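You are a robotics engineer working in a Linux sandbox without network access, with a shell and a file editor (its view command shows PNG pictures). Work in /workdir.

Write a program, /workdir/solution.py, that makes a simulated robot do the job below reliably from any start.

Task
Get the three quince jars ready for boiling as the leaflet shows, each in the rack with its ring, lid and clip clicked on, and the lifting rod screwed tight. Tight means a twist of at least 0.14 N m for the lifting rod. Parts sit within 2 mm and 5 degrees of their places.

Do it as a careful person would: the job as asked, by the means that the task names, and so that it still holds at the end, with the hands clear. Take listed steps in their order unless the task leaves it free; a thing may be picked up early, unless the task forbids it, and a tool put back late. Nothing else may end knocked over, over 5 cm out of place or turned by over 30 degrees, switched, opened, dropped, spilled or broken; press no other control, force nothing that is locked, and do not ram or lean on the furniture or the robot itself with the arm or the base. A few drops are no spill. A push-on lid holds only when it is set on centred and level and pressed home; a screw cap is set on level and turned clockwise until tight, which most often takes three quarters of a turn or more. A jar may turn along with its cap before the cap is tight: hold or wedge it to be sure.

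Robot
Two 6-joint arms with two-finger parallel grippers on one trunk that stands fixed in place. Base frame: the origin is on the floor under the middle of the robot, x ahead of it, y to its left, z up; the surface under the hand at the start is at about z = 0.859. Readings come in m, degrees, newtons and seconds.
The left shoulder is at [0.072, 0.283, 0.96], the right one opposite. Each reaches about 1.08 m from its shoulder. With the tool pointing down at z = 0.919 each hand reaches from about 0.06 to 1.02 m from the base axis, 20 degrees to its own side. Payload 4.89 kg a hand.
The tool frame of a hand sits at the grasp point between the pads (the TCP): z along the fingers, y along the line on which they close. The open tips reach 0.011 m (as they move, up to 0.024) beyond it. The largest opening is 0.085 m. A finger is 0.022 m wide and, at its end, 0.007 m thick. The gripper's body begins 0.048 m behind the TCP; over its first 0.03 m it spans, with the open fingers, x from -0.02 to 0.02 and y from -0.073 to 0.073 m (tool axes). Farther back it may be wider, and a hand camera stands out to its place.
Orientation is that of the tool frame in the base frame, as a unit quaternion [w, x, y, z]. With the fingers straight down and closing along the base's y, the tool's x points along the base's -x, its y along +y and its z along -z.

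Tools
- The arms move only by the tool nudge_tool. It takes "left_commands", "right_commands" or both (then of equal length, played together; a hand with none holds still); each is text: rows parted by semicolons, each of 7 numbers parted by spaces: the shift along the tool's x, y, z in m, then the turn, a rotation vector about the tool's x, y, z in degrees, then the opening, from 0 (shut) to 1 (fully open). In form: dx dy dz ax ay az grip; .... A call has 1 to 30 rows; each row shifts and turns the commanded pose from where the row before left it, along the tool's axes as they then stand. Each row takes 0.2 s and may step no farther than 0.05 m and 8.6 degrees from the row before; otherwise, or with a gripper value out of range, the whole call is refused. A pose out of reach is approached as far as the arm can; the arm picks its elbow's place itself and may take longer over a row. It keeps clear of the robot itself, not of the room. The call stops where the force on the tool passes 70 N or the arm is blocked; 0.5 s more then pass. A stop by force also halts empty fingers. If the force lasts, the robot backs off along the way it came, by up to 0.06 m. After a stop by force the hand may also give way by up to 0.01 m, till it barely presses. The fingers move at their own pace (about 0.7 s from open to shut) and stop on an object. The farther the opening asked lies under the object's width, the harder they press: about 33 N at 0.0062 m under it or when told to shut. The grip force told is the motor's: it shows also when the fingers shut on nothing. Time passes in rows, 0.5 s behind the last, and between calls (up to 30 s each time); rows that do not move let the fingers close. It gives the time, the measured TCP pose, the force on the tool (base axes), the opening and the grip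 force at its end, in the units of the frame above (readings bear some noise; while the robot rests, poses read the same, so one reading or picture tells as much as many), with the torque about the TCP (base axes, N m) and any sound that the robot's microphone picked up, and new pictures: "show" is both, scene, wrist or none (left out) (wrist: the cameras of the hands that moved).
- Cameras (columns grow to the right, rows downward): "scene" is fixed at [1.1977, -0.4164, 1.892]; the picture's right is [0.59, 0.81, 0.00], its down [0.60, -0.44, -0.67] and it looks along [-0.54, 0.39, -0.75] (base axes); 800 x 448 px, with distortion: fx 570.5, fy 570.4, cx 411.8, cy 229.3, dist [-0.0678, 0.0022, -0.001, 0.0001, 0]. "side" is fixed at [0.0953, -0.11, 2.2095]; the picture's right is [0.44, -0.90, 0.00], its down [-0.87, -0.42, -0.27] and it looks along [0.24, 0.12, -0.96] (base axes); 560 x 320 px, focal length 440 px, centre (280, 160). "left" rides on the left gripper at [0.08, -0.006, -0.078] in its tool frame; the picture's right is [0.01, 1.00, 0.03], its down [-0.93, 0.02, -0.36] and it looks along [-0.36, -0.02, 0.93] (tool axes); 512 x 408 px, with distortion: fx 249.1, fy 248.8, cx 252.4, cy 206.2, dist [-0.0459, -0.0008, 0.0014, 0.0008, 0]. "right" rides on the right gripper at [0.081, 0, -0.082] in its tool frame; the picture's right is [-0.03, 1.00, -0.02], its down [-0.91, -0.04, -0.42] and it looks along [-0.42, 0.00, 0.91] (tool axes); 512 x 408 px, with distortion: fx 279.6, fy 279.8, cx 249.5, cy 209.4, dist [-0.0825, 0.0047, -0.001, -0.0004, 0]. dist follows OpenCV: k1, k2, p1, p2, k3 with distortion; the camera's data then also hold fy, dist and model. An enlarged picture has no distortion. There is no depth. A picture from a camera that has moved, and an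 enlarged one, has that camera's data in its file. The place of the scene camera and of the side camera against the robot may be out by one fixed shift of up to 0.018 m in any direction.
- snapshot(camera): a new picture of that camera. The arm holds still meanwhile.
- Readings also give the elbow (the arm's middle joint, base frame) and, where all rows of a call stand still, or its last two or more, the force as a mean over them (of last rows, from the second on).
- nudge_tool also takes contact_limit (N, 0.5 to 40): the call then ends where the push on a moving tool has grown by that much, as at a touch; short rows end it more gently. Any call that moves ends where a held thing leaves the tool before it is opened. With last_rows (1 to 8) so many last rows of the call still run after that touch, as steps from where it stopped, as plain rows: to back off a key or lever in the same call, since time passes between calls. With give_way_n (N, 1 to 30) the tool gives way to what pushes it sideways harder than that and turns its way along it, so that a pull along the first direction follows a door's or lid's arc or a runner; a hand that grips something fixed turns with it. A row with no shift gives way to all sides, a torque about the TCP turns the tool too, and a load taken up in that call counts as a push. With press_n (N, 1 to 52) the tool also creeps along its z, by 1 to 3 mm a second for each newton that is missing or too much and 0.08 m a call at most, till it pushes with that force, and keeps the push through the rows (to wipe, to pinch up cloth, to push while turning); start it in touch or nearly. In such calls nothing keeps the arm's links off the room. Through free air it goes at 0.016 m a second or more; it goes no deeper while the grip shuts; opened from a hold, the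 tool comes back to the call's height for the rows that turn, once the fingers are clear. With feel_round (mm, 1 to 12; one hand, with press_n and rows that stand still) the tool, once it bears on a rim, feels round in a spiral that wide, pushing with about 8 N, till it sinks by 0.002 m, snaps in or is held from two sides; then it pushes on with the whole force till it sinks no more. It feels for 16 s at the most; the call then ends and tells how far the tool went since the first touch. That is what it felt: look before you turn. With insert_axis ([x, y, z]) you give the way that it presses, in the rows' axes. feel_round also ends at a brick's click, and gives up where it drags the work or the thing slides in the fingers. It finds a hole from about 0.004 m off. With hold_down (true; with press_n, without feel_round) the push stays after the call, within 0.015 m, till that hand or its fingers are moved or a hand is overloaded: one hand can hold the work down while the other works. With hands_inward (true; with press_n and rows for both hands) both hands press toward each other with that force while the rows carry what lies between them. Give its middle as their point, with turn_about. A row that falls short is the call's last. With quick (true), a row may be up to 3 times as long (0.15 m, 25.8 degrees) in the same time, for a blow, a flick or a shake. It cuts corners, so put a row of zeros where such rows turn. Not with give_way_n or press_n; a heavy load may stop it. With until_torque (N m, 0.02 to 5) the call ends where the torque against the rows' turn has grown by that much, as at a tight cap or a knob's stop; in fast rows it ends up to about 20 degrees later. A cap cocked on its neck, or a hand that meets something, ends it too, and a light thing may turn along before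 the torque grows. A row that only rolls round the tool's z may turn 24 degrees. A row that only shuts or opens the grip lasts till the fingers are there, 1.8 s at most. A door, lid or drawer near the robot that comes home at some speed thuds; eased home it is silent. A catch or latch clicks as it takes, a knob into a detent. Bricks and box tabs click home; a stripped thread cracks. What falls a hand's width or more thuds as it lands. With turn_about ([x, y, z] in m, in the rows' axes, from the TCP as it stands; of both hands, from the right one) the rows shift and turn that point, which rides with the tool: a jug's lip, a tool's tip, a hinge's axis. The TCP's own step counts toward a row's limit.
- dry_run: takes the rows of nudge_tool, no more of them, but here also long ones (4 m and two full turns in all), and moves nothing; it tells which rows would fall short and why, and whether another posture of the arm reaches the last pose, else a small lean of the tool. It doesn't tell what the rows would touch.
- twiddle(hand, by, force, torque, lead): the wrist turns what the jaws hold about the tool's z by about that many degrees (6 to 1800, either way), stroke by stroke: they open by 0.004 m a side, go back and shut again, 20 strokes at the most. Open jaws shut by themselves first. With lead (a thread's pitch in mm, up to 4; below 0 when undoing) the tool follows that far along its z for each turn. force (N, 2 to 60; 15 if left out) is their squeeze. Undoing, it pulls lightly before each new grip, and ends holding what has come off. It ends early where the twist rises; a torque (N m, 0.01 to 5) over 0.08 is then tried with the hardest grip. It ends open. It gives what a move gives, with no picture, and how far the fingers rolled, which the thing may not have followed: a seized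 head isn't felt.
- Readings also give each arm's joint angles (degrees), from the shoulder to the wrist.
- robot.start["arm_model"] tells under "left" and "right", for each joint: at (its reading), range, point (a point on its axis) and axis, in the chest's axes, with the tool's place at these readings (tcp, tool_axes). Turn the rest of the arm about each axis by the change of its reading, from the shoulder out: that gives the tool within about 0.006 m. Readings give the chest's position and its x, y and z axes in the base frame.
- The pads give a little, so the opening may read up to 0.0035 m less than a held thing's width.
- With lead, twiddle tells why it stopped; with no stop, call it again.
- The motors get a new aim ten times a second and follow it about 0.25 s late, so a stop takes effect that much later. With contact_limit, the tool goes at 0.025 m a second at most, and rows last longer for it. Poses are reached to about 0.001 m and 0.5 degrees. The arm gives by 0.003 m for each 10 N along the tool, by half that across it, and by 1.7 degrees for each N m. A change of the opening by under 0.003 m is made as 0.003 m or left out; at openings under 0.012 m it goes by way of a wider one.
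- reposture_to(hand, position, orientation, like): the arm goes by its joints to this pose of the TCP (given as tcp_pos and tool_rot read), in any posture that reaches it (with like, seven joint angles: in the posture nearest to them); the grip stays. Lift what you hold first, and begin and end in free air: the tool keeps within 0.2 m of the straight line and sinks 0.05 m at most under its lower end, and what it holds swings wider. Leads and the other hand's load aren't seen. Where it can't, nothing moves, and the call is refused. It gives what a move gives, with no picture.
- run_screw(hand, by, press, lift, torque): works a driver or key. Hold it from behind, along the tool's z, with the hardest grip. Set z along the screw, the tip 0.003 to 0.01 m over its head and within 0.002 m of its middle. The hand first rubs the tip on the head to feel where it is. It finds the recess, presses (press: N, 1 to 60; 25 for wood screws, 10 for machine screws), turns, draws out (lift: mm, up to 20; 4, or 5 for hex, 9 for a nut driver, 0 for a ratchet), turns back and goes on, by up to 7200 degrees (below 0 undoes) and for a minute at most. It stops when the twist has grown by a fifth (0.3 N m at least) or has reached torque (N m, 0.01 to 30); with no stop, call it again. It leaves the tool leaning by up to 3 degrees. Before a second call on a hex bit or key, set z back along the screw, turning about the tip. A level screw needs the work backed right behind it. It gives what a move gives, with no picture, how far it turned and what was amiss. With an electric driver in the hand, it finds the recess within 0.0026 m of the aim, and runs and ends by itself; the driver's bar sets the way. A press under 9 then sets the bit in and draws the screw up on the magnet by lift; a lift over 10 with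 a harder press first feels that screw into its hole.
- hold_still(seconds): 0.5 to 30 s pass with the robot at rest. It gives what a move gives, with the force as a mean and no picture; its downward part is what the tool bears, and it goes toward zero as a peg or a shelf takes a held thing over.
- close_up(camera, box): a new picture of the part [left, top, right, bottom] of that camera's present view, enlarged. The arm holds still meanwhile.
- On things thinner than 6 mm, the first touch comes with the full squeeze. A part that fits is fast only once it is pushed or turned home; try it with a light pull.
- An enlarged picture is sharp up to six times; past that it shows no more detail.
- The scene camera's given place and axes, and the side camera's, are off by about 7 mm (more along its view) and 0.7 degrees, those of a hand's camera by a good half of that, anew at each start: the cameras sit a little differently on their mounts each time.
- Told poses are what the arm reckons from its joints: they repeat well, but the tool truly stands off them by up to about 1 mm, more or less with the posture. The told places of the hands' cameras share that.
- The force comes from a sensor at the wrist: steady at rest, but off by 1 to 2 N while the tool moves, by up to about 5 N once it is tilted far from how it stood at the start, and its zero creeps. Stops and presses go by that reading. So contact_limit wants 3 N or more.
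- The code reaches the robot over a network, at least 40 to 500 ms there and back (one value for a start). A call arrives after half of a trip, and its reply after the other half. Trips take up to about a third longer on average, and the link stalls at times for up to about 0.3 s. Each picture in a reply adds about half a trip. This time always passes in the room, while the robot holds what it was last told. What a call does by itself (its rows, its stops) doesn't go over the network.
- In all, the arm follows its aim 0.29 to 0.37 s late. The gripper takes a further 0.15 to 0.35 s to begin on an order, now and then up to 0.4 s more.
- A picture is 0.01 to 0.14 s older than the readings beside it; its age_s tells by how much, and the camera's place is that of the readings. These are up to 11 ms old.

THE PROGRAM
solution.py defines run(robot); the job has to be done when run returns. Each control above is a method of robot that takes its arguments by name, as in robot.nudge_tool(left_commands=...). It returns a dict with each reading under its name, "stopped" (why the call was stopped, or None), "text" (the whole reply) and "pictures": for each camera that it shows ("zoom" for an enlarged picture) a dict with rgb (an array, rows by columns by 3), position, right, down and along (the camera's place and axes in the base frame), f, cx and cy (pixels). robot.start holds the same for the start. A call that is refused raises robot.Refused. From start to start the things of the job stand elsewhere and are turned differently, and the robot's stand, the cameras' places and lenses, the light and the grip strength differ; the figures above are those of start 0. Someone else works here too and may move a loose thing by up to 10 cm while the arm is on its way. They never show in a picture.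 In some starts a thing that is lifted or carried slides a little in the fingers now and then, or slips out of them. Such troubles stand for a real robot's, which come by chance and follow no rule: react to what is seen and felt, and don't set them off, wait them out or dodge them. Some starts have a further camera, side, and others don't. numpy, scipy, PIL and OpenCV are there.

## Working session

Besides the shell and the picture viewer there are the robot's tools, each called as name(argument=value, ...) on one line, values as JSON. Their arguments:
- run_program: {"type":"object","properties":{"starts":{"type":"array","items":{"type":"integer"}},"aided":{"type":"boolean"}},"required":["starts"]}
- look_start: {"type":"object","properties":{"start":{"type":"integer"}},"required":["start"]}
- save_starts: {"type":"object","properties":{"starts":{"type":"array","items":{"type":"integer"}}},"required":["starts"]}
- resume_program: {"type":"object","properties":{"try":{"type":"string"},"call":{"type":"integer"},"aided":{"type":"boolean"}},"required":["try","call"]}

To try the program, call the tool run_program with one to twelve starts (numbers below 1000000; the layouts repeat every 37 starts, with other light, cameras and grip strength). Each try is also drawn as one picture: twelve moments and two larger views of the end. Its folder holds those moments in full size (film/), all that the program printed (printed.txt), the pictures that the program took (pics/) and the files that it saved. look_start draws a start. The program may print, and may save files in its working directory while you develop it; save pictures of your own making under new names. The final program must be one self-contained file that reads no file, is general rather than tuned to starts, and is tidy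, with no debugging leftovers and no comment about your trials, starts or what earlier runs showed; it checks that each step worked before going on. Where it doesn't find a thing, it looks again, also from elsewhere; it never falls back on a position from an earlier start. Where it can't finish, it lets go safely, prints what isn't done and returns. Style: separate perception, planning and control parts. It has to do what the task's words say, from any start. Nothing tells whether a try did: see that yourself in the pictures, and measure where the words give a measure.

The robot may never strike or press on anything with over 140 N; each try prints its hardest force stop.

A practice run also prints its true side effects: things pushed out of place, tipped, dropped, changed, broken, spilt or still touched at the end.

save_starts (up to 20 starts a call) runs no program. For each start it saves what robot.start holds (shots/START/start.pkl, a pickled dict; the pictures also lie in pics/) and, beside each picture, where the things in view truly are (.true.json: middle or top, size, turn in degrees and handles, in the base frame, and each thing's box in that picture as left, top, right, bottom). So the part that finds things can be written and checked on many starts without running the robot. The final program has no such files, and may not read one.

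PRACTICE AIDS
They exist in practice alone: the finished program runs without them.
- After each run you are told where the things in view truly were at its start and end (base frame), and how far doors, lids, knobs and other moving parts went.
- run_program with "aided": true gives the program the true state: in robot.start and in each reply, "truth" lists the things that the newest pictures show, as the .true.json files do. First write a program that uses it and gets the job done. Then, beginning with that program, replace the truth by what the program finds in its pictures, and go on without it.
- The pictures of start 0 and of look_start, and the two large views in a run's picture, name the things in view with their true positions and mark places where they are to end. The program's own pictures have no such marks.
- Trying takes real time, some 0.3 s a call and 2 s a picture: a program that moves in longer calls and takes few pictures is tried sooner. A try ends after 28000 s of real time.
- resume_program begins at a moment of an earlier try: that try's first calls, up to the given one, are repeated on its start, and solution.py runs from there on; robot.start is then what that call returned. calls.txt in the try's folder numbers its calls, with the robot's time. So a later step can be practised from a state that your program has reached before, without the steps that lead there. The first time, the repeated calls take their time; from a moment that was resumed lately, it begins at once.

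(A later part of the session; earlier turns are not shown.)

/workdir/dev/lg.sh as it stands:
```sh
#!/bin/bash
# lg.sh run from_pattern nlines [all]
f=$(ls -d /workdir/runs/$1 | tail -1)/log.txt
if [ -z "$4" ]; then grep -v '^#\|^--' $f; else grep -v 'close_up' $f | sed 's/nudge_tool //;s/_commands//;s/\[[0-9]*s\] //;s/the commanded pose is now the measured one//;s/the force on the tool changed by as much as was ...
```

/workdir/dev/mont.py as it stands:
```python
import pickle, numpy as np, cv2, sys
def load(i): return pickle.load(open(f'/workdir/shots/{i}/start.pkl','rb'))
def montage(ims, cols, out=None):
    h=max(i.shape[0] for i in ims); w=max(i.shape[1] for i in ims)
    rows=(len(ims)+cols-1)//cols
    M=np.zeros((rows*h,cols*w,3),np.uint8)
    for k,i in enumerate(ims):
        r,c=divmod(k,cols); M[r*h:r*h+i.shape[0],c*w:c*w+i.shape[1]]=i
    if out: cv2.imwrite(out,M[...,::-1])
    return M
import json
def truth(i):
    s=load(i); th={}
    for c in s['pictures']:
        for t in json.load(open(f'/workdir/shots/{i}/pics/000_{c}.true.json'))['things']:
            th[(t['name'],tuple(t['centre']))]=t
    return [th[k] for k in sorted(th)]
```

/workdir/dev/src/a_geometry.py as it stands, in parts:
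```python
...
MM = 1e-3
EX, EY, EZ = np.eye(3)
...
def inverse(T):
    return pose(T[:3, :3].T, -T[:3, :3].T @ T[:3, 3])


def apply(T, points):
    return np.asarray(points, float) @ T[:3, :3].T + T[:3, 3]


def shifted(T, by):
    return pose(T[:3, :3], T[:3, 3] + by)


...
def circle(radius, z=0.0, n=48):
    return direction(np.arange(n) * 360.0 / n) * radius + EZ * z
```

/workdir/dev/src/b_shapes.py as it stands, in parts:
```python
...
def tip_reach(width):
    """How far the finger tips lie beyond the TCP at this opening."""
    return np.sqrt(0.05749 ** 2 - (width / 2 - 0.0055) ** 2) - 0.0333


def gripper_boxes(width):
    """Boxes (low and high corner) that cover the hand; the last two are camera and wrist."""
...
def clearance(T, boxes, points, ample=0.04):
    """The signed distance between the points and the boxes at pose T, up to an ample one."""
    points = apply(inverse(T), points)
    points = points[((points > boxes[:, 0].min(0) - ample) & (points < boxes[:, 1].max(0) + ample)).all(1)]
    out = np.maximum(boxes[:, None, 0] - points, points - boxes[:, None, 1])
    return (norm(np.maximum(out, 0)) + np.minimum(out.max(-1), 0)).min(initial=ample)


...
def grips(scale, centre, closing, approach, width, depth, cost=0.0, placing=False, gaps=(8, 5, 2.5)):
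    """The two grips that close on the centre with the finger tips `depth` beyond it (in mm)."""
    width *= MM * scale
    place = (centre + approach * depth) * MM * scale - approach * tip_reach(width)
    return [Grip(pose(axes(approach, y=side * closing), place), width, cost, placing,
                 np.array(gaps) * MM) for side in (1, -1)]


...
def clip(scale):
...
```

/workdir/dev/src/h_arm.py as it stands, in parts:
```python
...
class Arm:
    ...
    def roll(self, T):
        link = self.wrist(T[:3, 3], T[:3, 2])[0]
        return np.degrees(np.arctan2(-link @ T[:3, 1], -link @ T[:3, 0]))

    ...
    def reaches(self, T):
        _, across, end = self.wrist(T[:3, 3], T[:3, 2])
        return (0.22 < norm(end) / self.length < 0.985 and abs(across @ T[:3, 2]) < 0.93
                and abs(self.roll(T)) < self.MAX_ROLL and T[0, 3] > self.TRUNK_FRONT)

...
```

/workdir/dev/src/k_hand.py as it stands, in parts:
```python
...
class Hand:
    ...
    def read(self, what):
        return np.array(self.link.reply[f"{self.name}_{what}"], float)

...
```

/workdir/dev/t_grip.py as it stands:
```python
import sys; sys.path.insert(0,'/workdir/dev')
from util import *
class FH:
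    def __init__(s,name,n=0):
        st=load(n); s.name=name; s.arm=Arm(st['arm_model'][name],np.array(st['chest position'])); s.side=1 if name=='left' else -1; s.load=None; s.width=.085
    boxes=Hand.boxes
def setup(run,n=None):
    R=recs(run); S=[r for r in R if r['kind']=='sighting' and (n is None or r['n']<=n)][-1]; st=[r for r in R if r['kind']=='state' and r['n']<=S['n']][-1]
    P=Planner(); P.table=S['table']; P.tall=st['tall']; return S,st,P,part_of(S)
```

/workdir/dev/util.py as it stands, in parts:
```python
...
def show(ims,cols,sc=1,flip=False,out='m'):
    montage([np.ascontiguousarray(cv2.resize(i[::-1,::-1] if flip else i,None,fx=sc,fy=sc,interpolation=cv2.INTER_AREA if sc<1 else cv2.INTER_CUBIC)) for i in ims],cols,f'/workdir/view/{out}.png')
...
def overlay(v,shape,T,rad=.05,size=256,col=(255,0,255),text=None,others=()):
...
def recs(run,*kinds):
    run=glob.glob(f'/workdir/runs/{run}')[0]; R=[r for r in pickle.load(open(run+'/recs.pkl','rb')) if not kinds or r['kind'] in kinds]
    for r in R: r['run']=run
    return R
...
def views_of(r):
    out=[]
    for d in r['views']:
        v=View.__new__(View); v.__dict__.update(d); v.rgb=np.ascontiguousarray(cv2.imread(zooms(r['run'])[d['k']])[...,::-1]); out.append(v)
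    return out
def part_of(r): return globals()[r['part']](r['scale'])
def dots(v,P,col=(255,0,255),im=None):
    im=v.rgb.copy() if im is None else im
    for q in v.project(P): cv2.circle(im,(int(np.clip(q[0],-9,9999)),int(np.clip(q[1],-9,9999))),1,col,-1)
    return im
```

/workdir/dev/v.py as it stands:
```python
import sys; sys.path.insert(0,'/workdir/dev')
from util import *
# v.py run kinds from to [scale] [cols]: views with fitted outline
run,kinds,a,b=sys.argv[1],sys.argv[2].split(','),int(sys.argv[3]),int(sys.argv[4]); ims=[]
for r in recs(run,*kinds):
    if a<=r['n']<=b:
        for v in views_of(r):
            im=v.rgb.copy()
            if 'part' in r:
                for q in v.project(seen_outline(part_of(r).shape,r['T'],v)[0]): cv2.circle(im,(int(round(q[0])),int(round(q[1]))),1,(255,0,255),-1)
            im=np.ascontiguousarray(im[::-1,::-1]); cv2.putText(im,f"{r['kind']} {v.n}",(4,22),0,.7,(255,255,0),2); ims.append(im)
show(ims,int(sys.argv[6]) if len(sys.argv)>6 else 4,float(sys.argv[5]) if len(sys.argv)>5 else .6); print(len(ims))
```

View /workdir/runs/022_start19/film.png

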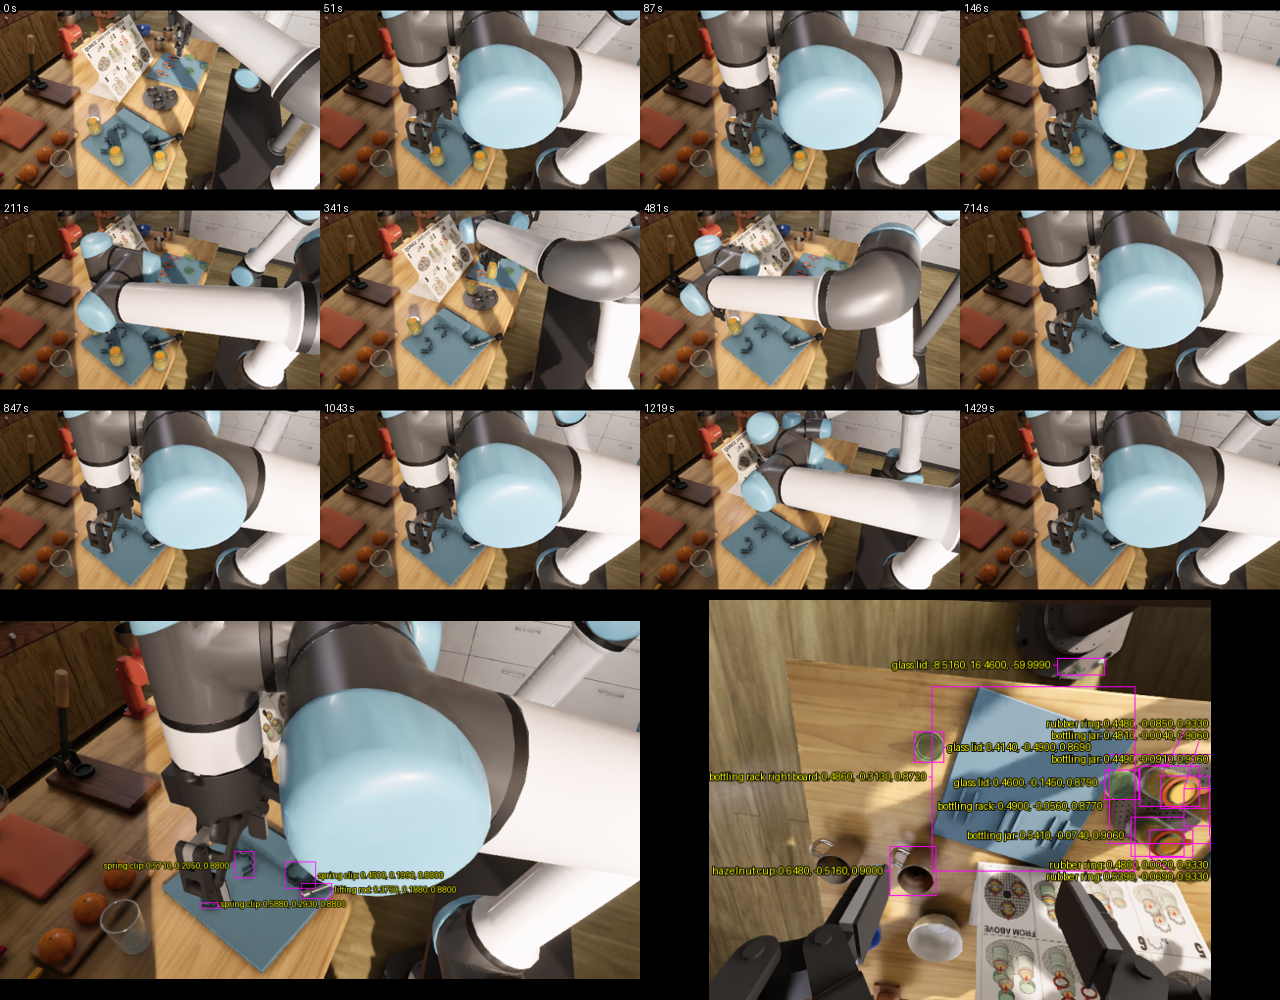

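```bash
cd /workdir && grep -n "heard" runs/022_start19/log.txt | sed 's/nudge_tool //;s/_commands//' | cut -c1-260; W=200 dev/lg.sh 022_start19 '^#41[0-9] ' 52 all | sed 's/M=\[[^]]*\]//' | grep -v 'w=0.085\|^-- rack'; python3 dev/v.py 022_start19 sighting 400 460 0.55 5
```

```text
533:#422 [830s] t=687.7 {'right': 22} p=[0.534, -0.4598, 1.0482] F=[0.6, 0.7, 0.6] M=[-0.08, 0.1, -0.02] w=0.085 ff=0.0 | heard: crash
#410 t=657.6 {'right': 2} p=[0.478,-0.463,1.0051] F=[0.4,0.7,0.9]  w=0.0846 ff=0.0
== seen ring score 0.74 [0.65,0.68,0.68,0.72,0.63] col 1.00 tilt 1 yaw 63 ERR [-10.3,3.1,-0.1] true tilt 0 yaw -4
== grip cost 0.0 placing True w 11 open 15 lean 0 roll 168 room 4.6
#412 t=665.4 {'right': 14} p=[0.489,-0.3938,0.9982] F=[0.4,0.0,0.9]  w=0.0144 ff=0.1
#413 t=668.4 {'right': 3,'contact_limit': 4} p=[0.4883,-0.3939,0.9443] F=[0.6,0.0,1.0]  w=0.0144 ff=0.1
== confirm [0.4,-0.3,0.0]
#415 t=670.5 {'right': 3,'contact_limit': 4} p=[0.4887,-0.3939,0.9162] F=[0.8,-0.4,1.1]  w=0.0144 ff=0.0
#416 t=671.5 {'right': 1} p=[0.4901,-0.3944,0.9168] F=[0.1,0.1,0.8]  w=0.0144 ff=0.2
#417 t=672.6 {'right': 1} p=[0.4889,-0.3936,0.9165] F=[0.4,0.2,0.6]  w=0.0144 ff=0.0
#418 t=673.6 {'right': 1} p=[0.4897,-0.3944,0.9167] F=[1.0,0.2,0.5]  w=0.0144 ff=0.1
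#419 t=677.9 {'right': 17,'contact_limit': 3} p=[0.4896,-0.3942,0.9004] F=[0.3,-0.1,0.8]  w=0.0144 ff=0.0
#420 t=679.3 {'right': 1} p=[0.4895,-0.3941,0.9004] F=[0.2,0.5,0.7]  w=0.009 ff=38.2
#421 t=681.6 {'right': 8} p=[0.4891,-0.3946,1.0122] F=[0.5,0.1,0.1]  w=0.0 ff=30.5 STOP: stopped in row 8 (right hand): the held thing left the tool; 
!! SETBACK the ring slipped out of the fingers
== ring 1 call 421 cpu 116
== inspect right ring [0.5186,-0.41,0.9949]
== seen ring score 0.81 [0.77,0.75,0.72,0.76,0.7] col 1.00 tilt 3 yaw -109 ERR [-0.5,-0.1,0.5] true tilt 3 yaw -20
== grip cost 0.0 placing True w 11 open 15 lean 0 roll -2 room 3.0
#433 t=713.7 {'right': 20} p=[0.5592,-0.4316,0.9985] F=[0.2,0.1,0.8]  w=0.0148 ff=0.0
#434 t=716.2 {'right': 3,'contact_limit': 4} p=[0.5593,-0.4316,0.9578] F=[0.5,0.2,0.8]  w=0.0148 ff=0.0
== confirm [-0.0,-0.0,0.0]
#436 t=718.3 {'right': 3,'contact_limit': 4} p=[0.5593,-0.4317,0.9298] F=[0.7,0.0,1.0]  w=0.0148 ff=0.1
#437 t=721.7 {'right': 17,'contact_limit': 3} p=[0.5592,-0.4318,0.9179] F=[0.3,0.1,1.1]  w=0.0148 ff=0.0 STOP: stopped in row 13 (right hand): touch; the commanded pose now lies on the
#438 t=723.2 {'right': 1} p=[0.5591,-0.4318,0.9178] F=[0.4,0.2,0.9]  w=0.0 ff=30.9 STOP: stopped in row 1 (right hand): the held thing left the tool; 
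#439 t=724.9 {'right': 1} p=[0.5592,-0.4318,0.9179] F=[0.2,0.2,1.4]  w=0.0148 ff=0.0
#440 t=726.5 {'right': 4} p=[0.5588,-0.4315,0.9581] F=[0.5,0.0,0.1]  w=0.0148 ff=0.0
!! SETBACK the ring did not come between the fingers as planned
#441 t=728.3 {'right': 5} p=[0.5585,-0.4317,1.0124] F=[0.5,-0.2,0.0]  w=0.0148 ff=0.0
== ring 1 call 441 cpu 121
== inspect right ring [0.5275,-0.4211,0.8945]
== seen ring score 0.82 [0.75,0.73,0.71,0.77,0.78] col 1.00 tilt 11 yaw 131 ERR [0.8,0.8,0.4] true tilt 169 yaw -140
== grip cost 0.0 placing True w 11 open 15 lean 11 roll -130 room 3.8
#453 t=759.2 {'right': 30} p=[0.5334,-0.4037,1.007] F=[0.6,0.0,0.9]  w=0.0152 ff=0.2
#454 t=761.6 {'right': 8} p=[0.5375,-0.3936,1.0058] F=[0.5,-0.2,0.1]  w=0.0152 ff=0.0
#455 t=764.5 {'right': 3,'contact_limit': 4} p=[0.5358,-0.4024,0.956] F=[1.0,0.3,0.3]  w=0.0152 ff=0.1
== confirm [0.0,-0.1,0.0]
#457 t=766.6 {'right': 3,'contact_limit': 4} p=[0.5346,-0.4078,0.928] F=[0.5,0.7,0.9]  w=0.0152 ff=0.1
#458 t=769.8 {'right': 17,'contact_limit': 3} p=[0.5345,-0.4099,0.9172] F=[1.0,0.5,1.4]  w=0.0152 ff=0.2 STOP: stopped in row 12 (right hand): touch; the commanded pose now lies on 
#459 t=771.2 {'right': 1} p=[0.5345,-0.41,0.9172] F=[0.8,0.3,0.8]  w=0.0109 ff=37.7
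#460 t=773.4 {'right': 7} p=[0.5341,-0.41,1.0246] F=[0.7,0.3,0.2]  w=0.0109 ff=37.1
15
```

View /workdir/view/m.png

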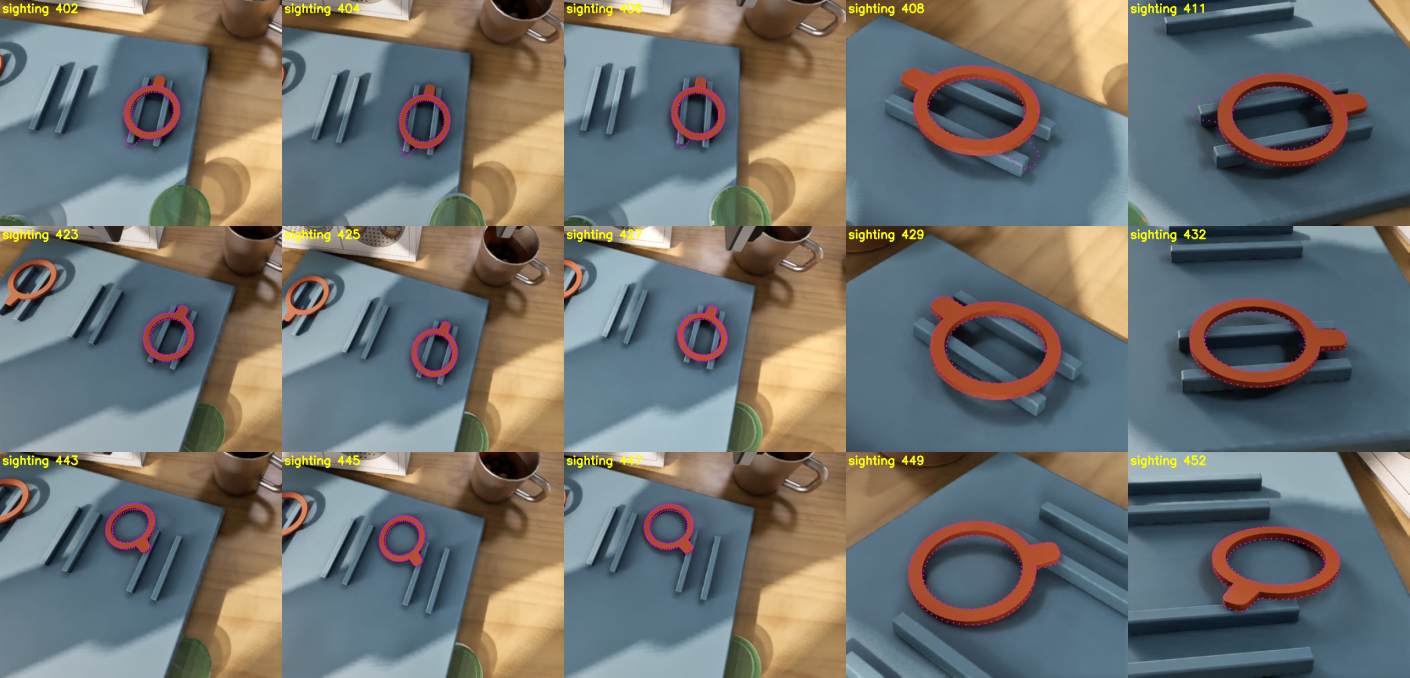

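```bash
cd /workdir; n=$(grep -n "slipped" runs/022_start4/log.txt | head -1| cut -d: -f1); sed -n "$((n-16)),$((n+8))p" runs/022_start4/log.txt | grep -v 'close_up\|^--' | sed 's/nudge_tool //;s/_commands//;s/\[[0-9]*s\] //;s/ at \[[^]]*\]//;s/, /,/g;s/M=\[[^]]*\]//' | cut -c1-170; echo; W=150 dev/lg.sh 022_start18 '== ring' 24;  python3 - <<'E'
import sys; sys.path.insert(0,'/workdir/dev')
from util import *
ims=[]
for r in [r for r in recs('022_start18','sighting') if r['part']=='ring'][:4]+[r for r in recs('022_start4','sighting') if r['part']=='ring'][-1:]:
    V=views_of(r); o=r['obstacles']; p=part_of(r); o=o[o[:,2]>r['table']+.014]; v=V[1]; v.rgb=dots(v,o,(255,255,0)); v.rgb=dots(v,o[o[:,2]>r['T'][2,3]+.003],(0,255,0))
    ims.append(overlay(v,p.shape,r['T'],.07,300,text=str(r['n'])))
show(ims,5)
E
```

```text
#420 t=696.1 {'right': 7} p=[0.6553,-0.4296,1.0099] F=[-0.2,-0.8,-0.4]  w=0.0108 ff=38.7
#421 t=703.6 {'right': 30} p=[0.6462,-0.0936,1.0123] F=[0.5,-1.1,-0.2]  w=0.0108 ff=38.9
#422 t=706.0 {'right': 8} p=[0.6443,-0.0121,1.0127] F=[0.5,-0.5,-0.4]  w=0.0108 ff=39.0
#425 t=710.4 {'left': 15} p=[0.5915,0.1637,1.1503] F=[-0.8,0.2,0.4]  w=0.0853 ff=0.0
== held score 0.86 [0.84,0.79] d [0.2,0.5,-0.5] [1.6,-0.3,-1.1] tilt 1 yaw -107 ERR [-0.6,1.1,0.5] true tilt 1 yaw -18
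#428 t=716.3 {'right': 1} p=[0.6452,-0.0133,1.0126] F=[0.2,-0.8,-0.1]  w=0.0108 ff=38.8
#429 t=717.7 {'right': 3,'contact_limit': 4} p=[0.6454,-0.0132,0.9907] F=[0.1,-0.8,0.0]  w=0.0 ff=31.6 STOP: stopped in row 1 (right hand): the held thing left the tool; 
!! SETBACK the ring slipped out of the fingers
#430 t=719.1 {'right': 3} p=[0.6452,-0.0135,1.0096] F=[0.8,-0.7,0.0]  w=0.0 ff=31.1 | heard: thud,thud,thud
== ring 1 call 430 cpu 110
== inspect right ring [0.6147,-0.0014,0.9688]
#431 t=722.9 {'left': 15} p=[0.4189,0.4191,1.2209] F=[-0.5,0.5,-0.7]  w=0.0853 ff=0.0
#432 t=725.8 {'right': 5} p=[0.6296,-0.0518,1.0454] F=[0.2,-0.2,-0.1]  w=0.0853 ff=0.0
#434 t=727.7 {'right': 4} p=[0.6847,-0.0012,1.0452] F=[-0.2,-0.7,0.1]  w=0.0853 ff=0.1

== ring 0 call 353 cpu 85
== inspect right ring [0.6148,-0.1775,0.8854]
== seen ring score 0.79 [0.67,0.74,0.75,0.83,0.65] col 1.00 tilt 1 yaw -110 ERR [-0.4,0.3,0.8] true tilt 0 yaw -20
!! SETBACK there is no room to grip the ring
== ring 0 call 364 cpu 94
== inspect right ring [0.6177,-0.095,0.8856]
== seen ring score 0.80 [0.64,0.76,0.72,0.83,0.69] col 1.00 tilt 1 yaw -113 ERR [-0.4,0.0,1.0] true tilt 0 yaw -23
== grip cost 0.0 placing True w 11 open 15 lean 0 roll -39 room 2.0
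== confirm [-0.3,-0.3,0.0]
== held score 0.84 [0.8,0.79] d [-0.0,0.5,0.2] [-0.8,-1.0,0.5] tilt 1 yaw -88 ERR [-0.8,-0.1,-0.1] true tilt 1 yaw 1
== held score 0.86 [0.81,0.82] d [0.4,-0.3,-0.3] [0.2,0.1,-0.6] tilt 0 yaw -87 ERR [-0.7,0.4,0.2] true tilt 1 yaw 2
== lowered,high by 1.2
== SEATED ring True free 0.73 [0.3,0.1,0.3] 1deg col 1.00 | place tilt 0 yaw -87 ERR [-0.5,0.0,-0.5] true tilt 0 yaw 2
== ring 1 call 405 cpu 108
== inspect right ring [0.6126,-0.2638,0.885]
== seen ring score 0.83 [0.75,0.73,0.78,0.76,0.78] col 1.00 tilt 1 yaw -104 ERR [0.2,-0.1,0.6] true tilt 0 yaw -15
!! SETBACK there is no room to grip the ring
== ring 1 call 417 cpu 114
== inspect right ring [0.6146,-0.1777,0.8848]
== seen ring score 0.79 [0.71,0.71,0.75,0.81,0.65] col 1.00 tilt 2 yaw -109 ERR [-0.4,0.2,1.2] true tilt 0 yaw -19
!! SETBACK there is no room to grip the ring
== ring 1 call 427 cpu 118
== inspect right ring [0.6142,-0.2621,0.8846]
== seen ring score 0.81 [0.69,0.77,0.76,0.79,0.71] col 1.00 tilt 1 yaw -105 ERR [0.1,0.2,1.0] true tilt 0 yaw -15
```

View /workdir/view/m.png

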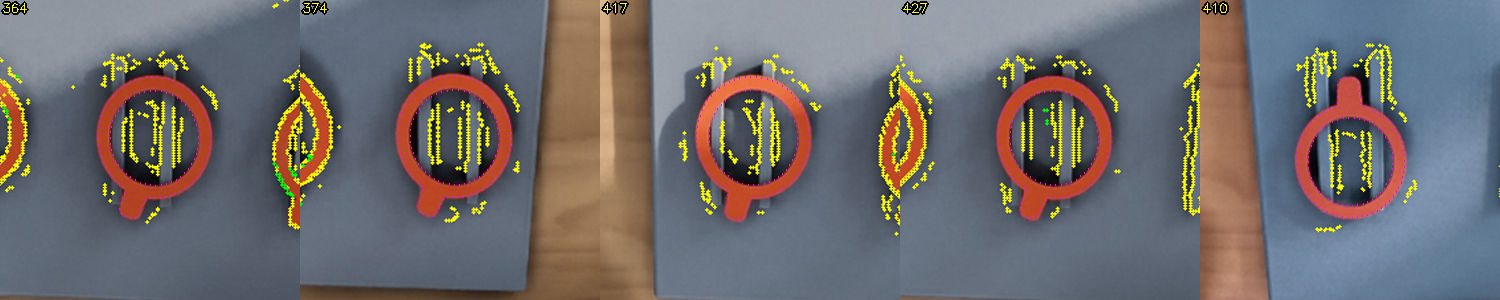

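```bash
cd /workdir && python3 - <<'E'
import sys; sys.path.insert(0,'/workdir/dev')
from t_grip import *
for n in (364,417):
    S,st,P,part=setup('022_start18',n); H=FH('right',18)
    for g in part.grips[:1]+part.grips[5:6]:
        goal=S['T']@g.T; b=gripper_boxes(.015); o=S['obstacles']
        print(n,H.arm.reaches(goal),round(H.arm.roll(goal)),clearance(shifted(goal,EZ*.004),b,o),clearance(goal,b,P.tall))
        print(' obs',[p.round(3).tolist() for p in o if clearance(shifted(goal,EZ*.004),b,p[None])<0][:5],'tall',[p.round(3).tolist() for p in P.tall if clearance(goal,b,p[None])<.012][:12])
print(len(P.tall),P.table)
im=np.full((500,700,3),255,np.uint8)
for p in P.tall[np.argsort(P.tall[:,2])]:
    c=cv2.applyColorMap(np.uint8([[np.clip((p[2]-P.table-.1)/.3*255,0,255)]]),cv2.COLORMAP_JET)[0,0][::-1]
    cv2.circle(im,(int(350-p[1]*500),int(650-p[0]*500)),2,tuple(int(v) for v in c),-1)
for p in (S['T'][:3,3],st['rack'][0][:3,3]): cv2.circle(im,(int(350-p[1]*500),int(650-p[0]*500)),13,(0,0,0),1)
show([im],1)
E
for r in 021_start4 022_start4; do echo $r; grep -A40 '== ring 1 call' runs/$r/log.txt | grep 'ff=3\|held' | head -12 | sed 's/nudge_tool //;s/_commands//;s/\[[0-9]*s\] //;s/ at \[[^]]*\]//;s/, /,/g;s/F=.*w=/w=/' | cut -c1-130; done
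```

```text
364 True -29 0.0030413298891268994 0.003458247301973333
 obs [] tall [[0.622, -0.253, 1.18], [0.621, -0.252, 1.175]]
364 True 151 0.0030413298891268994 0.003458247301973333
 obs [] tall [[0.622, -0.253, 1.18], [0.621, -0.252, 1.175]]
417 True -16 0.003104008252559317 -0.03240702726509709
 obs [] tall [[0.622, -0.253, 1.18], [0.621, -0.252, 1.175]]
417 True 164 0.003104008252559337 -0.03240702726509709
 obs [] tall [[0.622, -0.253, 1.18], [0.621, -0.252, 1.175]]
2438 0.8626249171166075
021_start4
#399 t=657.3 {'right': 1} p=[0.6548,-0.4293,0.9049] w=0.0108 ff=38.5
#400 t=659.5 {'right': 7} p=[0.6549,-0.4292,1.0104] w=0.0108 ff=39.0
#401 t=666.9 {'right': 30} p=[0.6492,-0.0928,1.0128] w=0.0108 ff=39.0
#402 t=669.6 {'right': 8} p=[0.648,-0.0121,1.0122] w=0.0108 ff=38.4
== held score 0.81 [0.77,0.75] d [-0.3,0.9,-0.5] [0.6,-1.1,-0.3] tilt 2 yaw -108 ERR [0.2,0.7,0.6] true tilt 1 yaw -18
#408 t=679.2 {'right': 1} p=[0.6462,-0.0136,1.0126] w=0.0108 ff=39.5
#409 t=681.8 {'right': 3,'contact_limit': 4} p=[0.6463,-0.0132,0.967] w=0.0108 ff=38.2
022_start4
#419 t=693.9 {'right': 1} p=[0.6556,-0.4298,0.9048] w=0.0108 ff=38.1
#420 t=696.1 {'right': 7} p=[0.6553,-0.4296,1.0099] w=0.0108 ff=38.7
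#421 t=703.6 {'right': 30} p=[0.6462,-0.0936,1.0123] w=0.0108 ff=38.9
#422 t=706.0 {'right': 8} p=[0.6443,-0.0121,1.0127] w=0.0108 ff=39.0
== held score 0.86 [0.84,0.79] d [0.2,0.5,-0.5] [1.6,-0.3,-1.1] tilt 1 yaw -107 ERR [-0.6,1.1,0.5] true tilt 1 yaw -18
#428 t=716.3 {'right': 1} p=[0.6452,-0.0133,1.0126] w=0.0108 ff=38.8
```

View /workdir/view/m.png

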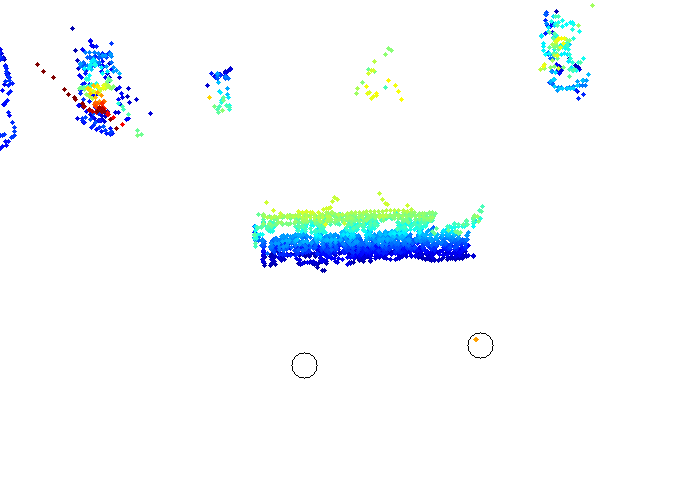

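```bash
cd /workdir; python3 - <<'E'
import sys; sys.path.insert(0,'/workdir/dev')
from util import *
from scipy.sparse.csgraph import connected_components
for run in sorted(glob.glob('/workdir/runs/02[012]_*')+glob.glob('/workdir/runs/018_*')):
    st=recs(run.split('/')[-1],'state')[0]; P=st['tall']; t=cKDTree(P)
    n,lab=connected_components(t.sparse_distance_matrix(t,.03)); out=[]
    for k in range(n):
        C=P[lab==k]; m=C.mean(0)
        if m[0]<st['rack'][0][0,3]+.3 and abs(m[1])<.65: out.append(f"{len(C)}@({m[0]:.2f},{m[1]:.2f},{C[:,2].min()-st['table']:.2f}-{C[:,2].max()-st['table']:.2f})")
    print(run[-11:],' '.join(o for o in out if int(o.split('@')[0])<500))
E
for r in runs/02[012]_* runs/018_*; do python3 - $r <<'E'
import sys,re
L=open(sys.argv[1]+'/log.txt').read().split('\n'); g=0; out=[]; t0=t=0
for l in L:
    m=re.search(r' t=([\d.]+)',l); t=float(m[1]) if m else t
    if l.startswith('== confirm'): g+=1; t0=t
    if 'left the tool' in l and 'row 1 ' not in l or 'left the tool' in l and 'limit' in l: out.append(f'SLIP g{g}+{t-t0:.0f}s')
    m=re.match(r'== held.* d (\[.*?\]) (\[.*?\])',l)
    if m and max(map(abs,eval(m[1])))>3.5: out.append(f'g{g}+{t-t0:.0f}s:{max(map(abs,eval(m[1]))):.0f}')
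print(sys.argv[1][5:],' '.join(out[:14]))
E
done
```

```text
018_start15 45@(0.54,0.26,0.11-0.15)
018_start25 1@(0.75,0.40,0.11-0.11)
018_start26 4@(0.45,0.32,0.21-0.22)
018_start33 
/020_start1 
020_start15 51@(0.54,0.26,0.11-0.15)
020_start25 1@(0.76,0.40,0.12-0.12)
020_start26 
020_start27 2@(0.41,0.11,0.12-0.12) 1@(0.76,-0.43,0.11-0.11)
/020_start3 1@(0.93,-0.15,0.26-0.26)
/020_start6 
/020_start8 
/021_start1 2@(0.70,0.42,0.11-0.12)
021_start10 
021_start11 1@(1.00,0.10,0.18-0.18)
021_start15 49@(0.54,0.26,0.11-0.14) 1@(0.62,0.52,0.11-0.11)
/021_start4 1@(0.91,-0.48,0.20-0.20)
/021_start5 1@(0.87,-0.10,0.14-0.14)
/021_start7 2@(0.42,0.52,0.19-0.19) 1@(0.42,-0.27,0.21-0.21) 1@(0.79,-0.07,0.15-0.15) 1@(0.79,-0.10,0.17-0.17)
/021_start9 
022_start12 
022_start13 1@(0.86,0.02,0.25-0.25)
022_start14 
022_start16 1@(0.94,-0.19,0.22-0.22)
022_start17 
022_start18 2@(0.62,-0.25,0.31-0.32)
022_start19 
/022_start4 
020_start1 g5+26s:5 g6+18s:4
020_start15 
020_start25 
020_start26 
020_start27 g3+53s:10 SLIP g7+8s SLIP g11+11s
020_start3 g1+16s:4 SLIP g8+10s g10+19s:4 g12+26s:12 g15+59s:5
020_start6 SLIP g11+9s
020_start8 
021_start1 g13+69s:4 g13+74s:4
021_start10 g14+24s:14 g14+47s:13 g14+70s:12 g14+107s:12
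021_start11 
021_start15 
021_start4 
021_start5 SLIP g10+14s
021_start7 g6+22s:4
021_start9 
022_start12 
022_start13 
022_start14 g13+41s:12 g13+83s:4 g13+120s:17
022_start16 g12+15s:5
022_start17 
022_start18 
022_start19 SLIP g5+13s g9+44s:7 g9+62s:6
022_start4 SLIP g6+33s
018_start15 
018_start25 
018_start26 
018_start33 
```

```bash
cd /workdir && python3 - <<'E'
import sys; sys.path.insert(0,'/workdir/dev')
from util import *
ims=[]
for run,n in (('022_start4',427),('021_start4',407),('021_start4',414)):
  for r in recs(run,'held'):
    if r['n']==n:
        p=part_of(r); V=views_of(r)
        class S: middle=np.array([0,.031,0.0015])
        for v in V: ims.append(overlay(v,S,r['T'],.016,250,col=None,text=f'{run} {n}'))
show(ims,6)
L=[]
for run in sorted(glob.glob('/workdir/runs/02[12]_*')):
    for r in recs(run.split('/')[-1],'held'):
        if r['part']=='ring':
            s=r['scale']; X=inverse(r['tool'])@r['T']; q=apply(X,[[0,.0385*s,.0015*s],[0,.029*s,.0015*s]])/MM; L.append([q[0,0],q[0,2]-tip_reach(.011)/MM,q[1,2]-tip_reach(.011)/MM])
            if 'start4' in run: print(run[-10:],r['n'],np.round(L[-1],1))
print(np.percentile(L,[0,10,50,90,100],axis=0))
E
grep -B6 '^#419 ' runs/022_start4/log.txt | grep -v close_up| sed 's/nudge_tool //;s/_commands//;s/\[[0-9]*s\] //;s/M=\[[^]]*\]//' | cut -c1-150;  grep -B4 '^#399 ' runs/021_start4/log.txt | sed 's/nudge_tool //;s/_commands//;s/\[[0-9]*s\] //;s/M=\[[^]]*\]//' | cut -c1-150
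```

```text
021_start4 317 [ 2.4 -2.3 -2.3]
021_start4 324 [ 2.6 -1.7 -1.8]
021_start4 360 [ 1.6 -2.5 -2.4]
021_start4 367 [ 1.6 -2.2 -2.1]
021_start4 407 [ 2.4 -2.2 -2.2]
021_start4 414 [ 2.3 -2.2 -2.2]
022_start4 340 [ 1.5 -1.8 -1.9]
022_start4 347 [ 2.2 -1.9 -1.9]
022_start4 382 [ 1.6 -1.8 -1.7]
022_start4 389 [ 1.9 -1.8 -1.8]
022_start4 427 [ 2.3 -2.3 -2.4]
[[ 0.67  -8.332 -7.77 ]
 [ 1.428 -3.392 -3.136]
 [ 2.066 -2.086 -2.081]
 [ 2.661 -1.523 -1.45 ]
 [ 4.8   -1.146 -1.152]]
== confirm [0.2, -0.3, 0.0]
#415 t=687.1 {'right': 3, 'contact_limit': 4} p=[0.6562, -0.4291, 0.9173] F=[0.4, -0.9, 0.5]  w=0.0149 ff=0.2
#416 t=688.1 {'right': 1} p=[0.6556, -0.4307, 0.9163] F=[0.4, -1.1, 0.4]  w=0.0149 ff=0.1
#417 t=689.1 {'right': 1} p=[0.6554, -0.4298, 0.9174] F=[0.4, -0.7, 0.2]  w=0.0149 ff=0.0
#418 t=692.5 {'right': 17, 'contact_limit': 3} p=[0.6556, -0.4298, 0.9048] F=[0.9, -0.3, 0.0]  w=0.0149 ff=0.1 STOP: stopped in row 13 (right hand): t
#419 t=693.9 {'right': 1} p=[0.6556, -0.4298, 0.9048] F=[0.7, -0.3, 0.1]  w=0.0108 ff=38.1
== confirm [0.1, 0.2, 0.0]
#396 t=651.7 {'right': 3, 'contact_limit': 4} p=[0.6556, -0.4299, 0.917] F=[0.8, -0.5, 0.7]  w=0.0151 ff=0.2
#397 t=652.7 {'right': 1} p=[0.6552, -0.429, 0.9163] F=[0.7, -0.3, 0.4]  w=0.0151 ff=0.0
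#398 t=655.9 {'right': 17, 'contact_limit': 3} p=[0.6548, -0.4294, 0.9049] F=[0.5, -0.5, 0.7]  w=0.0151 ff=0.1 STOP: stopped in row 12 (right hand): t
#399 t=657.3 {'right': 1} p=[0.6548, -0.4293, 0.9049] F=[0.8, -0.1, 0.3]  w=0.0108 ff=38.5
```

View /workdir/view/m.png

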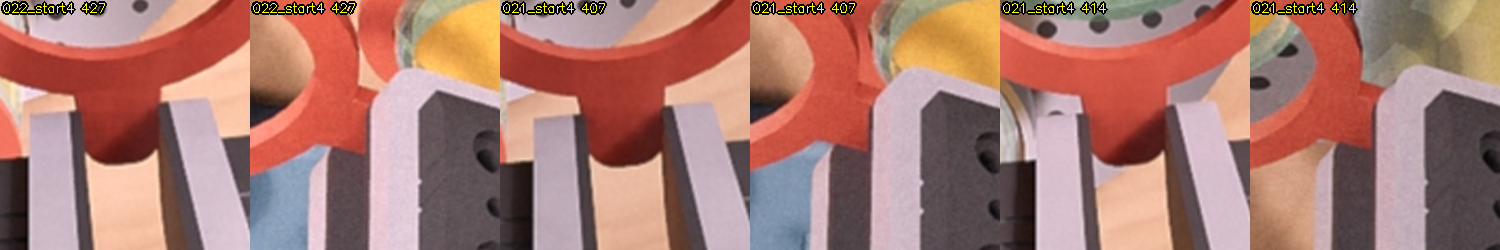

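```bash
cd /workdir && sed -n '427,431p' runs/022_start4/calls.txt | cut -c1-330; cat > solution.py <<'E'
def run(robot):
    def say(tag,r):
        t=[x for x in r.get('truth',[]) if x['name']=='rubber ring']
        print(tag,r['t'],r['right_tcp_pos'],r['right_grip_width'],r['right_finger_force'],r['stopped'])
        return r['right_grip_width']<.005
    for i in range(2):
        if say('still',robot.hold_still(seconds=10)): return
    for i in range(6):
        for d in (0.035,-0.035):
            r=robot.nudge_tool(right_commands=f'0 0 {d} 0 0 0 0',contact_limit=4)
            if r['stopped'] or r['right_grip_width']<.005: say(f'move {i} {d}',r); return
    say('end',r)
E
```

```text
427 710.8 s close_up
428 716.3 s nudge_tool
429 717.7 s nudge_tool
430 719.1 s nudge_tool
431 722.9 s nudge_tool
```

resume_program(try="022_start4", call=428)

```text
start 4: the program ran to its end; ended at 739 s after 3 calls; force stops 0; side effects: pj seal on the floor; picture: runs/023_start4/film.png
truly, at the start (base frame, m): bottling rack middle [0.62, -0.051, 0.874], turned -108.0 degrees; bottling jar middle [0.591, 0.307, 0.906], turned -15.0 degrees; rubber ring middle [0.695, -0.248, 0.882], turned 161.0 degrees; glass lid middle [0.614, -0.199, 0.879], turned -144.0 degrees; bottling jar middle [0.669, 0.289, 0.906], turned 50.0 degrees; rubber ring middle [0.692, -0.342, 0.882], turned 11.0 degrees; glass lid middle [0.564, -0.365, 0.879], turned -125.0 degrees; bottling jar middle [0.595, 0.191, 0.906], turned -70.0 degrees; rubber ring middle [0.688, -0.431, 0.882], turned 177.0 degrees; glass lid middle [0.493, -0.421, 0.879], turned 82.0 degrees; spring clip middle [0.724, 0.271, 0.877], turned -100.0 degrees; spring clip middle [0.692, 0.197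, 0.877], turned -74.0 degrees; spring clip middle [0.792, 0.237, 0.877], turned -89.0 degrees; lifting rod middle [0.55, 0.134, 0.877], turned 90.0 degrees; bottling rack right board middle [0.626, -0.335, 0.871], turned -93.0 degrees; bottling rack left board middle [0.684, 0.205, 0.88], turned -85.0 degrees
truly, at the end (base frame, m): bottling rack middle [0.62, -0.051, 0.874], turned -108.0 degrees; bottling jar middle [0.61, 0.0, 0.902], turned -42.0 degrees; rubber ring middle [0.585, -0.089, 0.929], turned -22.0 degrees; glass lid middle [0.614, -0.199, 0.879], turned -144.0 degrees; bottling jar middle [0.67, -0.068, 0.902], turned 30.0 degrees; rubber ring middle [0.676, -0.07, 0.929], turned -18.0 degrees; glass lid middle [0.564, -0.365, 0.879], turned -125.0 degrees; bottling jar middle [0.58, -0.087, 0.902], turned -72.0 degrees; rubber ring middle [0.462, 0.036, 0.689], turned 165.0 degrees; glass lid middle [0.493, -0.421, 0.879], turned 82.0 degrees; spring clip middle [0.724, 0.271, 0.877], turned -100.0 degrees; spring clip middle [0.692, 0.197, 0.877], turned -74.0 degrees; spring clip middle [0.792, 0.237, 0.877], turned -89.0 degrees; lifting rod middle [0.55, 0.134, 0.877], turned 90.0 degrees; bottling rack left board middle [0.684, 0.205, 0.88], turned -85.0 degrees; bottling rack leaflet middle [0.9, -0.24, 0.993], turned -96.0 degrees
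still 727.0 [0.6454, -0.0135, 1.0127] 0.0108 38.3 None
still 737.6 [0.6454, -0.0135, 1.0127] 0.0108 39.1 None
move 0 0.035 739.2 [0.6456, -0.0135, 0.9907] 0.0 31.2 stopped in row 1 (right hand): the held thing left the tool; the commanded pose is now the measured one
```

```bash
cd /workdir && cat > solution.py <<'E'
def run(robot):
    def say(tag,r):
        print(tag,r['t'],r['right_tcp_pos'],r['right_grip_width'],r['right_finger_force'],r['stopped'])
    for i in range(3):
        for d in (-0.035,-0.035,0.035,0.035):
            r=robot.nudge_tool(right_commands=f'0 0 {d} 0 0 0 0',contact_limit=4)
            if r['stopped'] or r['right_grip_width']<.005: say(f'move {i} {d}',r); return
    say('end',r)
    for i in range(10):
        r=robot.nudge_tool(right_commands=f'0 0 0.003 0 0 0 0')
        if r['stopped'] or r['right_grip_width']<.005: break
    say('down',r)
E
```

```text
(no output)
```

resume_program(try="022_start4", call=428)

```text
start 4: the program ran to its end; ended at 753 s after 22 calls; force stops 0; side effects: pj seal is still touched; picture: runs/024_start4/film.png
truly, at the start (base frame, m): bottling rack middle [0.62, -0.051, 0.874], turned -108.0 degrees; bottling jar middle [0.591, 0.307, 0.906], turned -15.0 degrees; rubber ring middle [0.695, -0.248, 0.882], turned 161.0 degrees; glass lid middle [0.614, -0.199, 0.879], turned -144.0 degrees; bottling jar middle [0.669, 0.289, 0.906], turned 50.0 degrees; rubber ring middle [0.692, -0.342, 0.882], turned 11.0 degrees; glass lid middle [0.564, -0.365, 0.879], turned -125.0 degrees; bottling jar middle [0.595, 0.191, 0.906], turned -70.0 degrees; rubber ring middle [0.688, -0.431, 0.882], turned 177.0 degrees; glass lid middle [0.493, -0.421, 0.879], turned 82.0 degrees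; spring clip middle [0.724, 0.271, 0.877], turned -100.0 degrees; spring clip middle [0.692, 0.197, 0.877], turned -74.0 degrees; spring clip middle [0.792, 0.237, 0.877], turned -89.0 degrees; lifting rod middle [0.55, 0.134, 0.877], turned 90.0 degrees; bottling rack right board middle [0.626, -0.335, 0.871], turned -93.0 degrees; bottling rack left board middle [0.684, 0.205, 0.88], turned -85.0 degrees
truly, at the end (base frame, m): bottling rack middle [0.62, -0.051, 0.874], turned -108.0 degrees; bottling jar middle [0.61, 0.0, 0.902], turned -42.0 degrees; rubber ring middle [0.585, -0.089, 0.929], turned -22.0 degrees; glass lid middle [0.614, -0.199, 0.879], turned -144.0 degrees; bottling jar middle [0.67, -0.068, 0.902], turned 30.0 degrees; rubber ring middle [0.676, -0.07, 0.929], turned -18.0 degrees; glass lid middle [0.564, -0.365, 0.879], turned -125.0 degrees; bottling jar middle [0.58, -0.087, 0.902], turned -72.0 degrees; rubber ring middle [0.615, -0.002, 0.96], turned -20.0 degrees; glass lid middle [0.493, -0.421, 0.879], turned 82.0 degrees; spring clip middle [0.724, 0.271, 0.877], turned -100.0 degrees; spring clip middle [0.692, 0.197, 0.877], turned -74.0 degrees; spring clip middle [0.792, 0.237, 0.877], turned -89.0 degrees; lifting rod middle [0.55, 0.134, 0.877], turned 90.0 degrees; bottling rack left board middle [0.684, 0.205, 0.88], turned -85.0 degrees; bottling rack leaflet middle [0.9, -0.24, 0.993], turned -96.0 degrees
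end 742.8 [0.6454, -0.0132, 1.0125] 0.0108 39.0 None
down 752.8 [0.6454, -0.0131, 0.9822] 0.0108 38.9 None
```

```bash
cd /workdir && cat > solution.py <<'E'
def run(robot):
    def say(tag,r):
        print(tag,r['t'],r['right_tcp_pos'],r['right_grip_width'],r['right_finger_force'],r['stopped'])
    g=0.0092/0.085
    say('lighter',robot.nudge_tool(right_commands=';'.join([f'0 0 0 0 0 0 {g}']*8)))
    say('down',robot.nudge_tool(right_commands=f'0 0 0.035 0 0 0 {g}',contact_limit=4))
    say('rest',robot.hold_still(seconds=2))
E
```

```text
(no output)
```

resume_program(try="022_start4", call=428)

```text
start 4: the program ran to its end; ended at 724 s after 3 calls; force stops 0; side effects: none; picture: runs/025_start4/film.png
truly, at the start (base frame, m): bottling rack middle [0.62, -0.051, 0.874], turned -108.0 degrees; bottling jar middle [0.591, 0.307, 0.906], turned -15.0 degrees; rubber ring middle [0.695, -0.248, 0.882], turned 161.0 degrees; glass lid middle [0.614, -0.199, 0.879], turned -144.0 degrees; bottling jar middle [0.669, 0.289, 0.906], turned 50.0 degrees; rubber ring middle [0.692, -0.342, 0.882], turned 11.0 degrees; glass lid middle [0.564, -0.365, 0.879], turned -125.0 degrees; bottling jar middle [0.595, 0.191, 0.906], turned -70.0 degrees; rubber ring middle [0.688, -0.431, 0.882], turned 177.0 degrees; glass lid middle [0.493, -0.421, 0.879], turned 82.0 degrees; spring clip middle [0.724, 0.271, 0.877], turned -100.0 degrees; spring clip middle [0.692, 0.197, 0.877], turned -74.0 degrees; spring clip middle [0.792, 0.237, 0.877], turned -89.0 degrees; lifting rod middle [0.55, 0.134, 0.877], turned 90.0 degrees; bottling rack right board middle [0.626, -0.335, 0.871], turned -93.0 degrees; bottling rack left board middle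 [0.684, 0.205, 0.88], turned -85.0 degrees
truly, at the end (base frame, m): bottling rack middle [0.62, -0.051, 0.874], turned -108.0 degrees; bottling jar middle [0.61, 0.0, 0.902], turned -42.0 degrees; rubber ring middle [0.585, -0.089, 0.929], turned -22.0 degrees; glass lid middle [0.614, -0.199, 0.879], turned -144.0 degrees; bottling jar middle [0.67, -0.068, 0.902], turned 30.0 degrees; rubber ring middle [0.676, -0.07, 0.929], turned -18.0 degrees; glass lid middle [0.564, -0.365, 0.879], turned -125.0 degrees; bottling jar middle [0.58, -0.087, 0.902], turned -72.0 degrees; rubber ring middle [0.623, -0.004, 0.932], turned -21.0 degrees; glass lid middle [0.493, -0.421, 0.879], turned 82.0 degrees; spring clip middle [0.724, 0.271, 0.877], turned -100.0 degrees; spring clip middle [0.692, 0.197, 0.877], turned -74.0 degrees; spring clip middle [0.792, 0.237, 0.877], turned -89.0 degrees; lifting rod middle [0.55, 0.134, 0.877], turned 90.0 degrees; bottling rack left board middle [0.684, 0.205, 0.88], turned -85.0 degrees; bottling rack leaflet middle [0.9, -0.24, 0.993], turned -96.0 degrees
lighter 718.7 [0.6453, -0.0134, 1.0128] 0.0084 0.0 None
down 720.9 [0.6454, -0.0131, 0.9775] 0.0084 0.0 None
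rest 723.6 [0.6454, -0.0132, 0.9776] 0.0084 0.0 None
```

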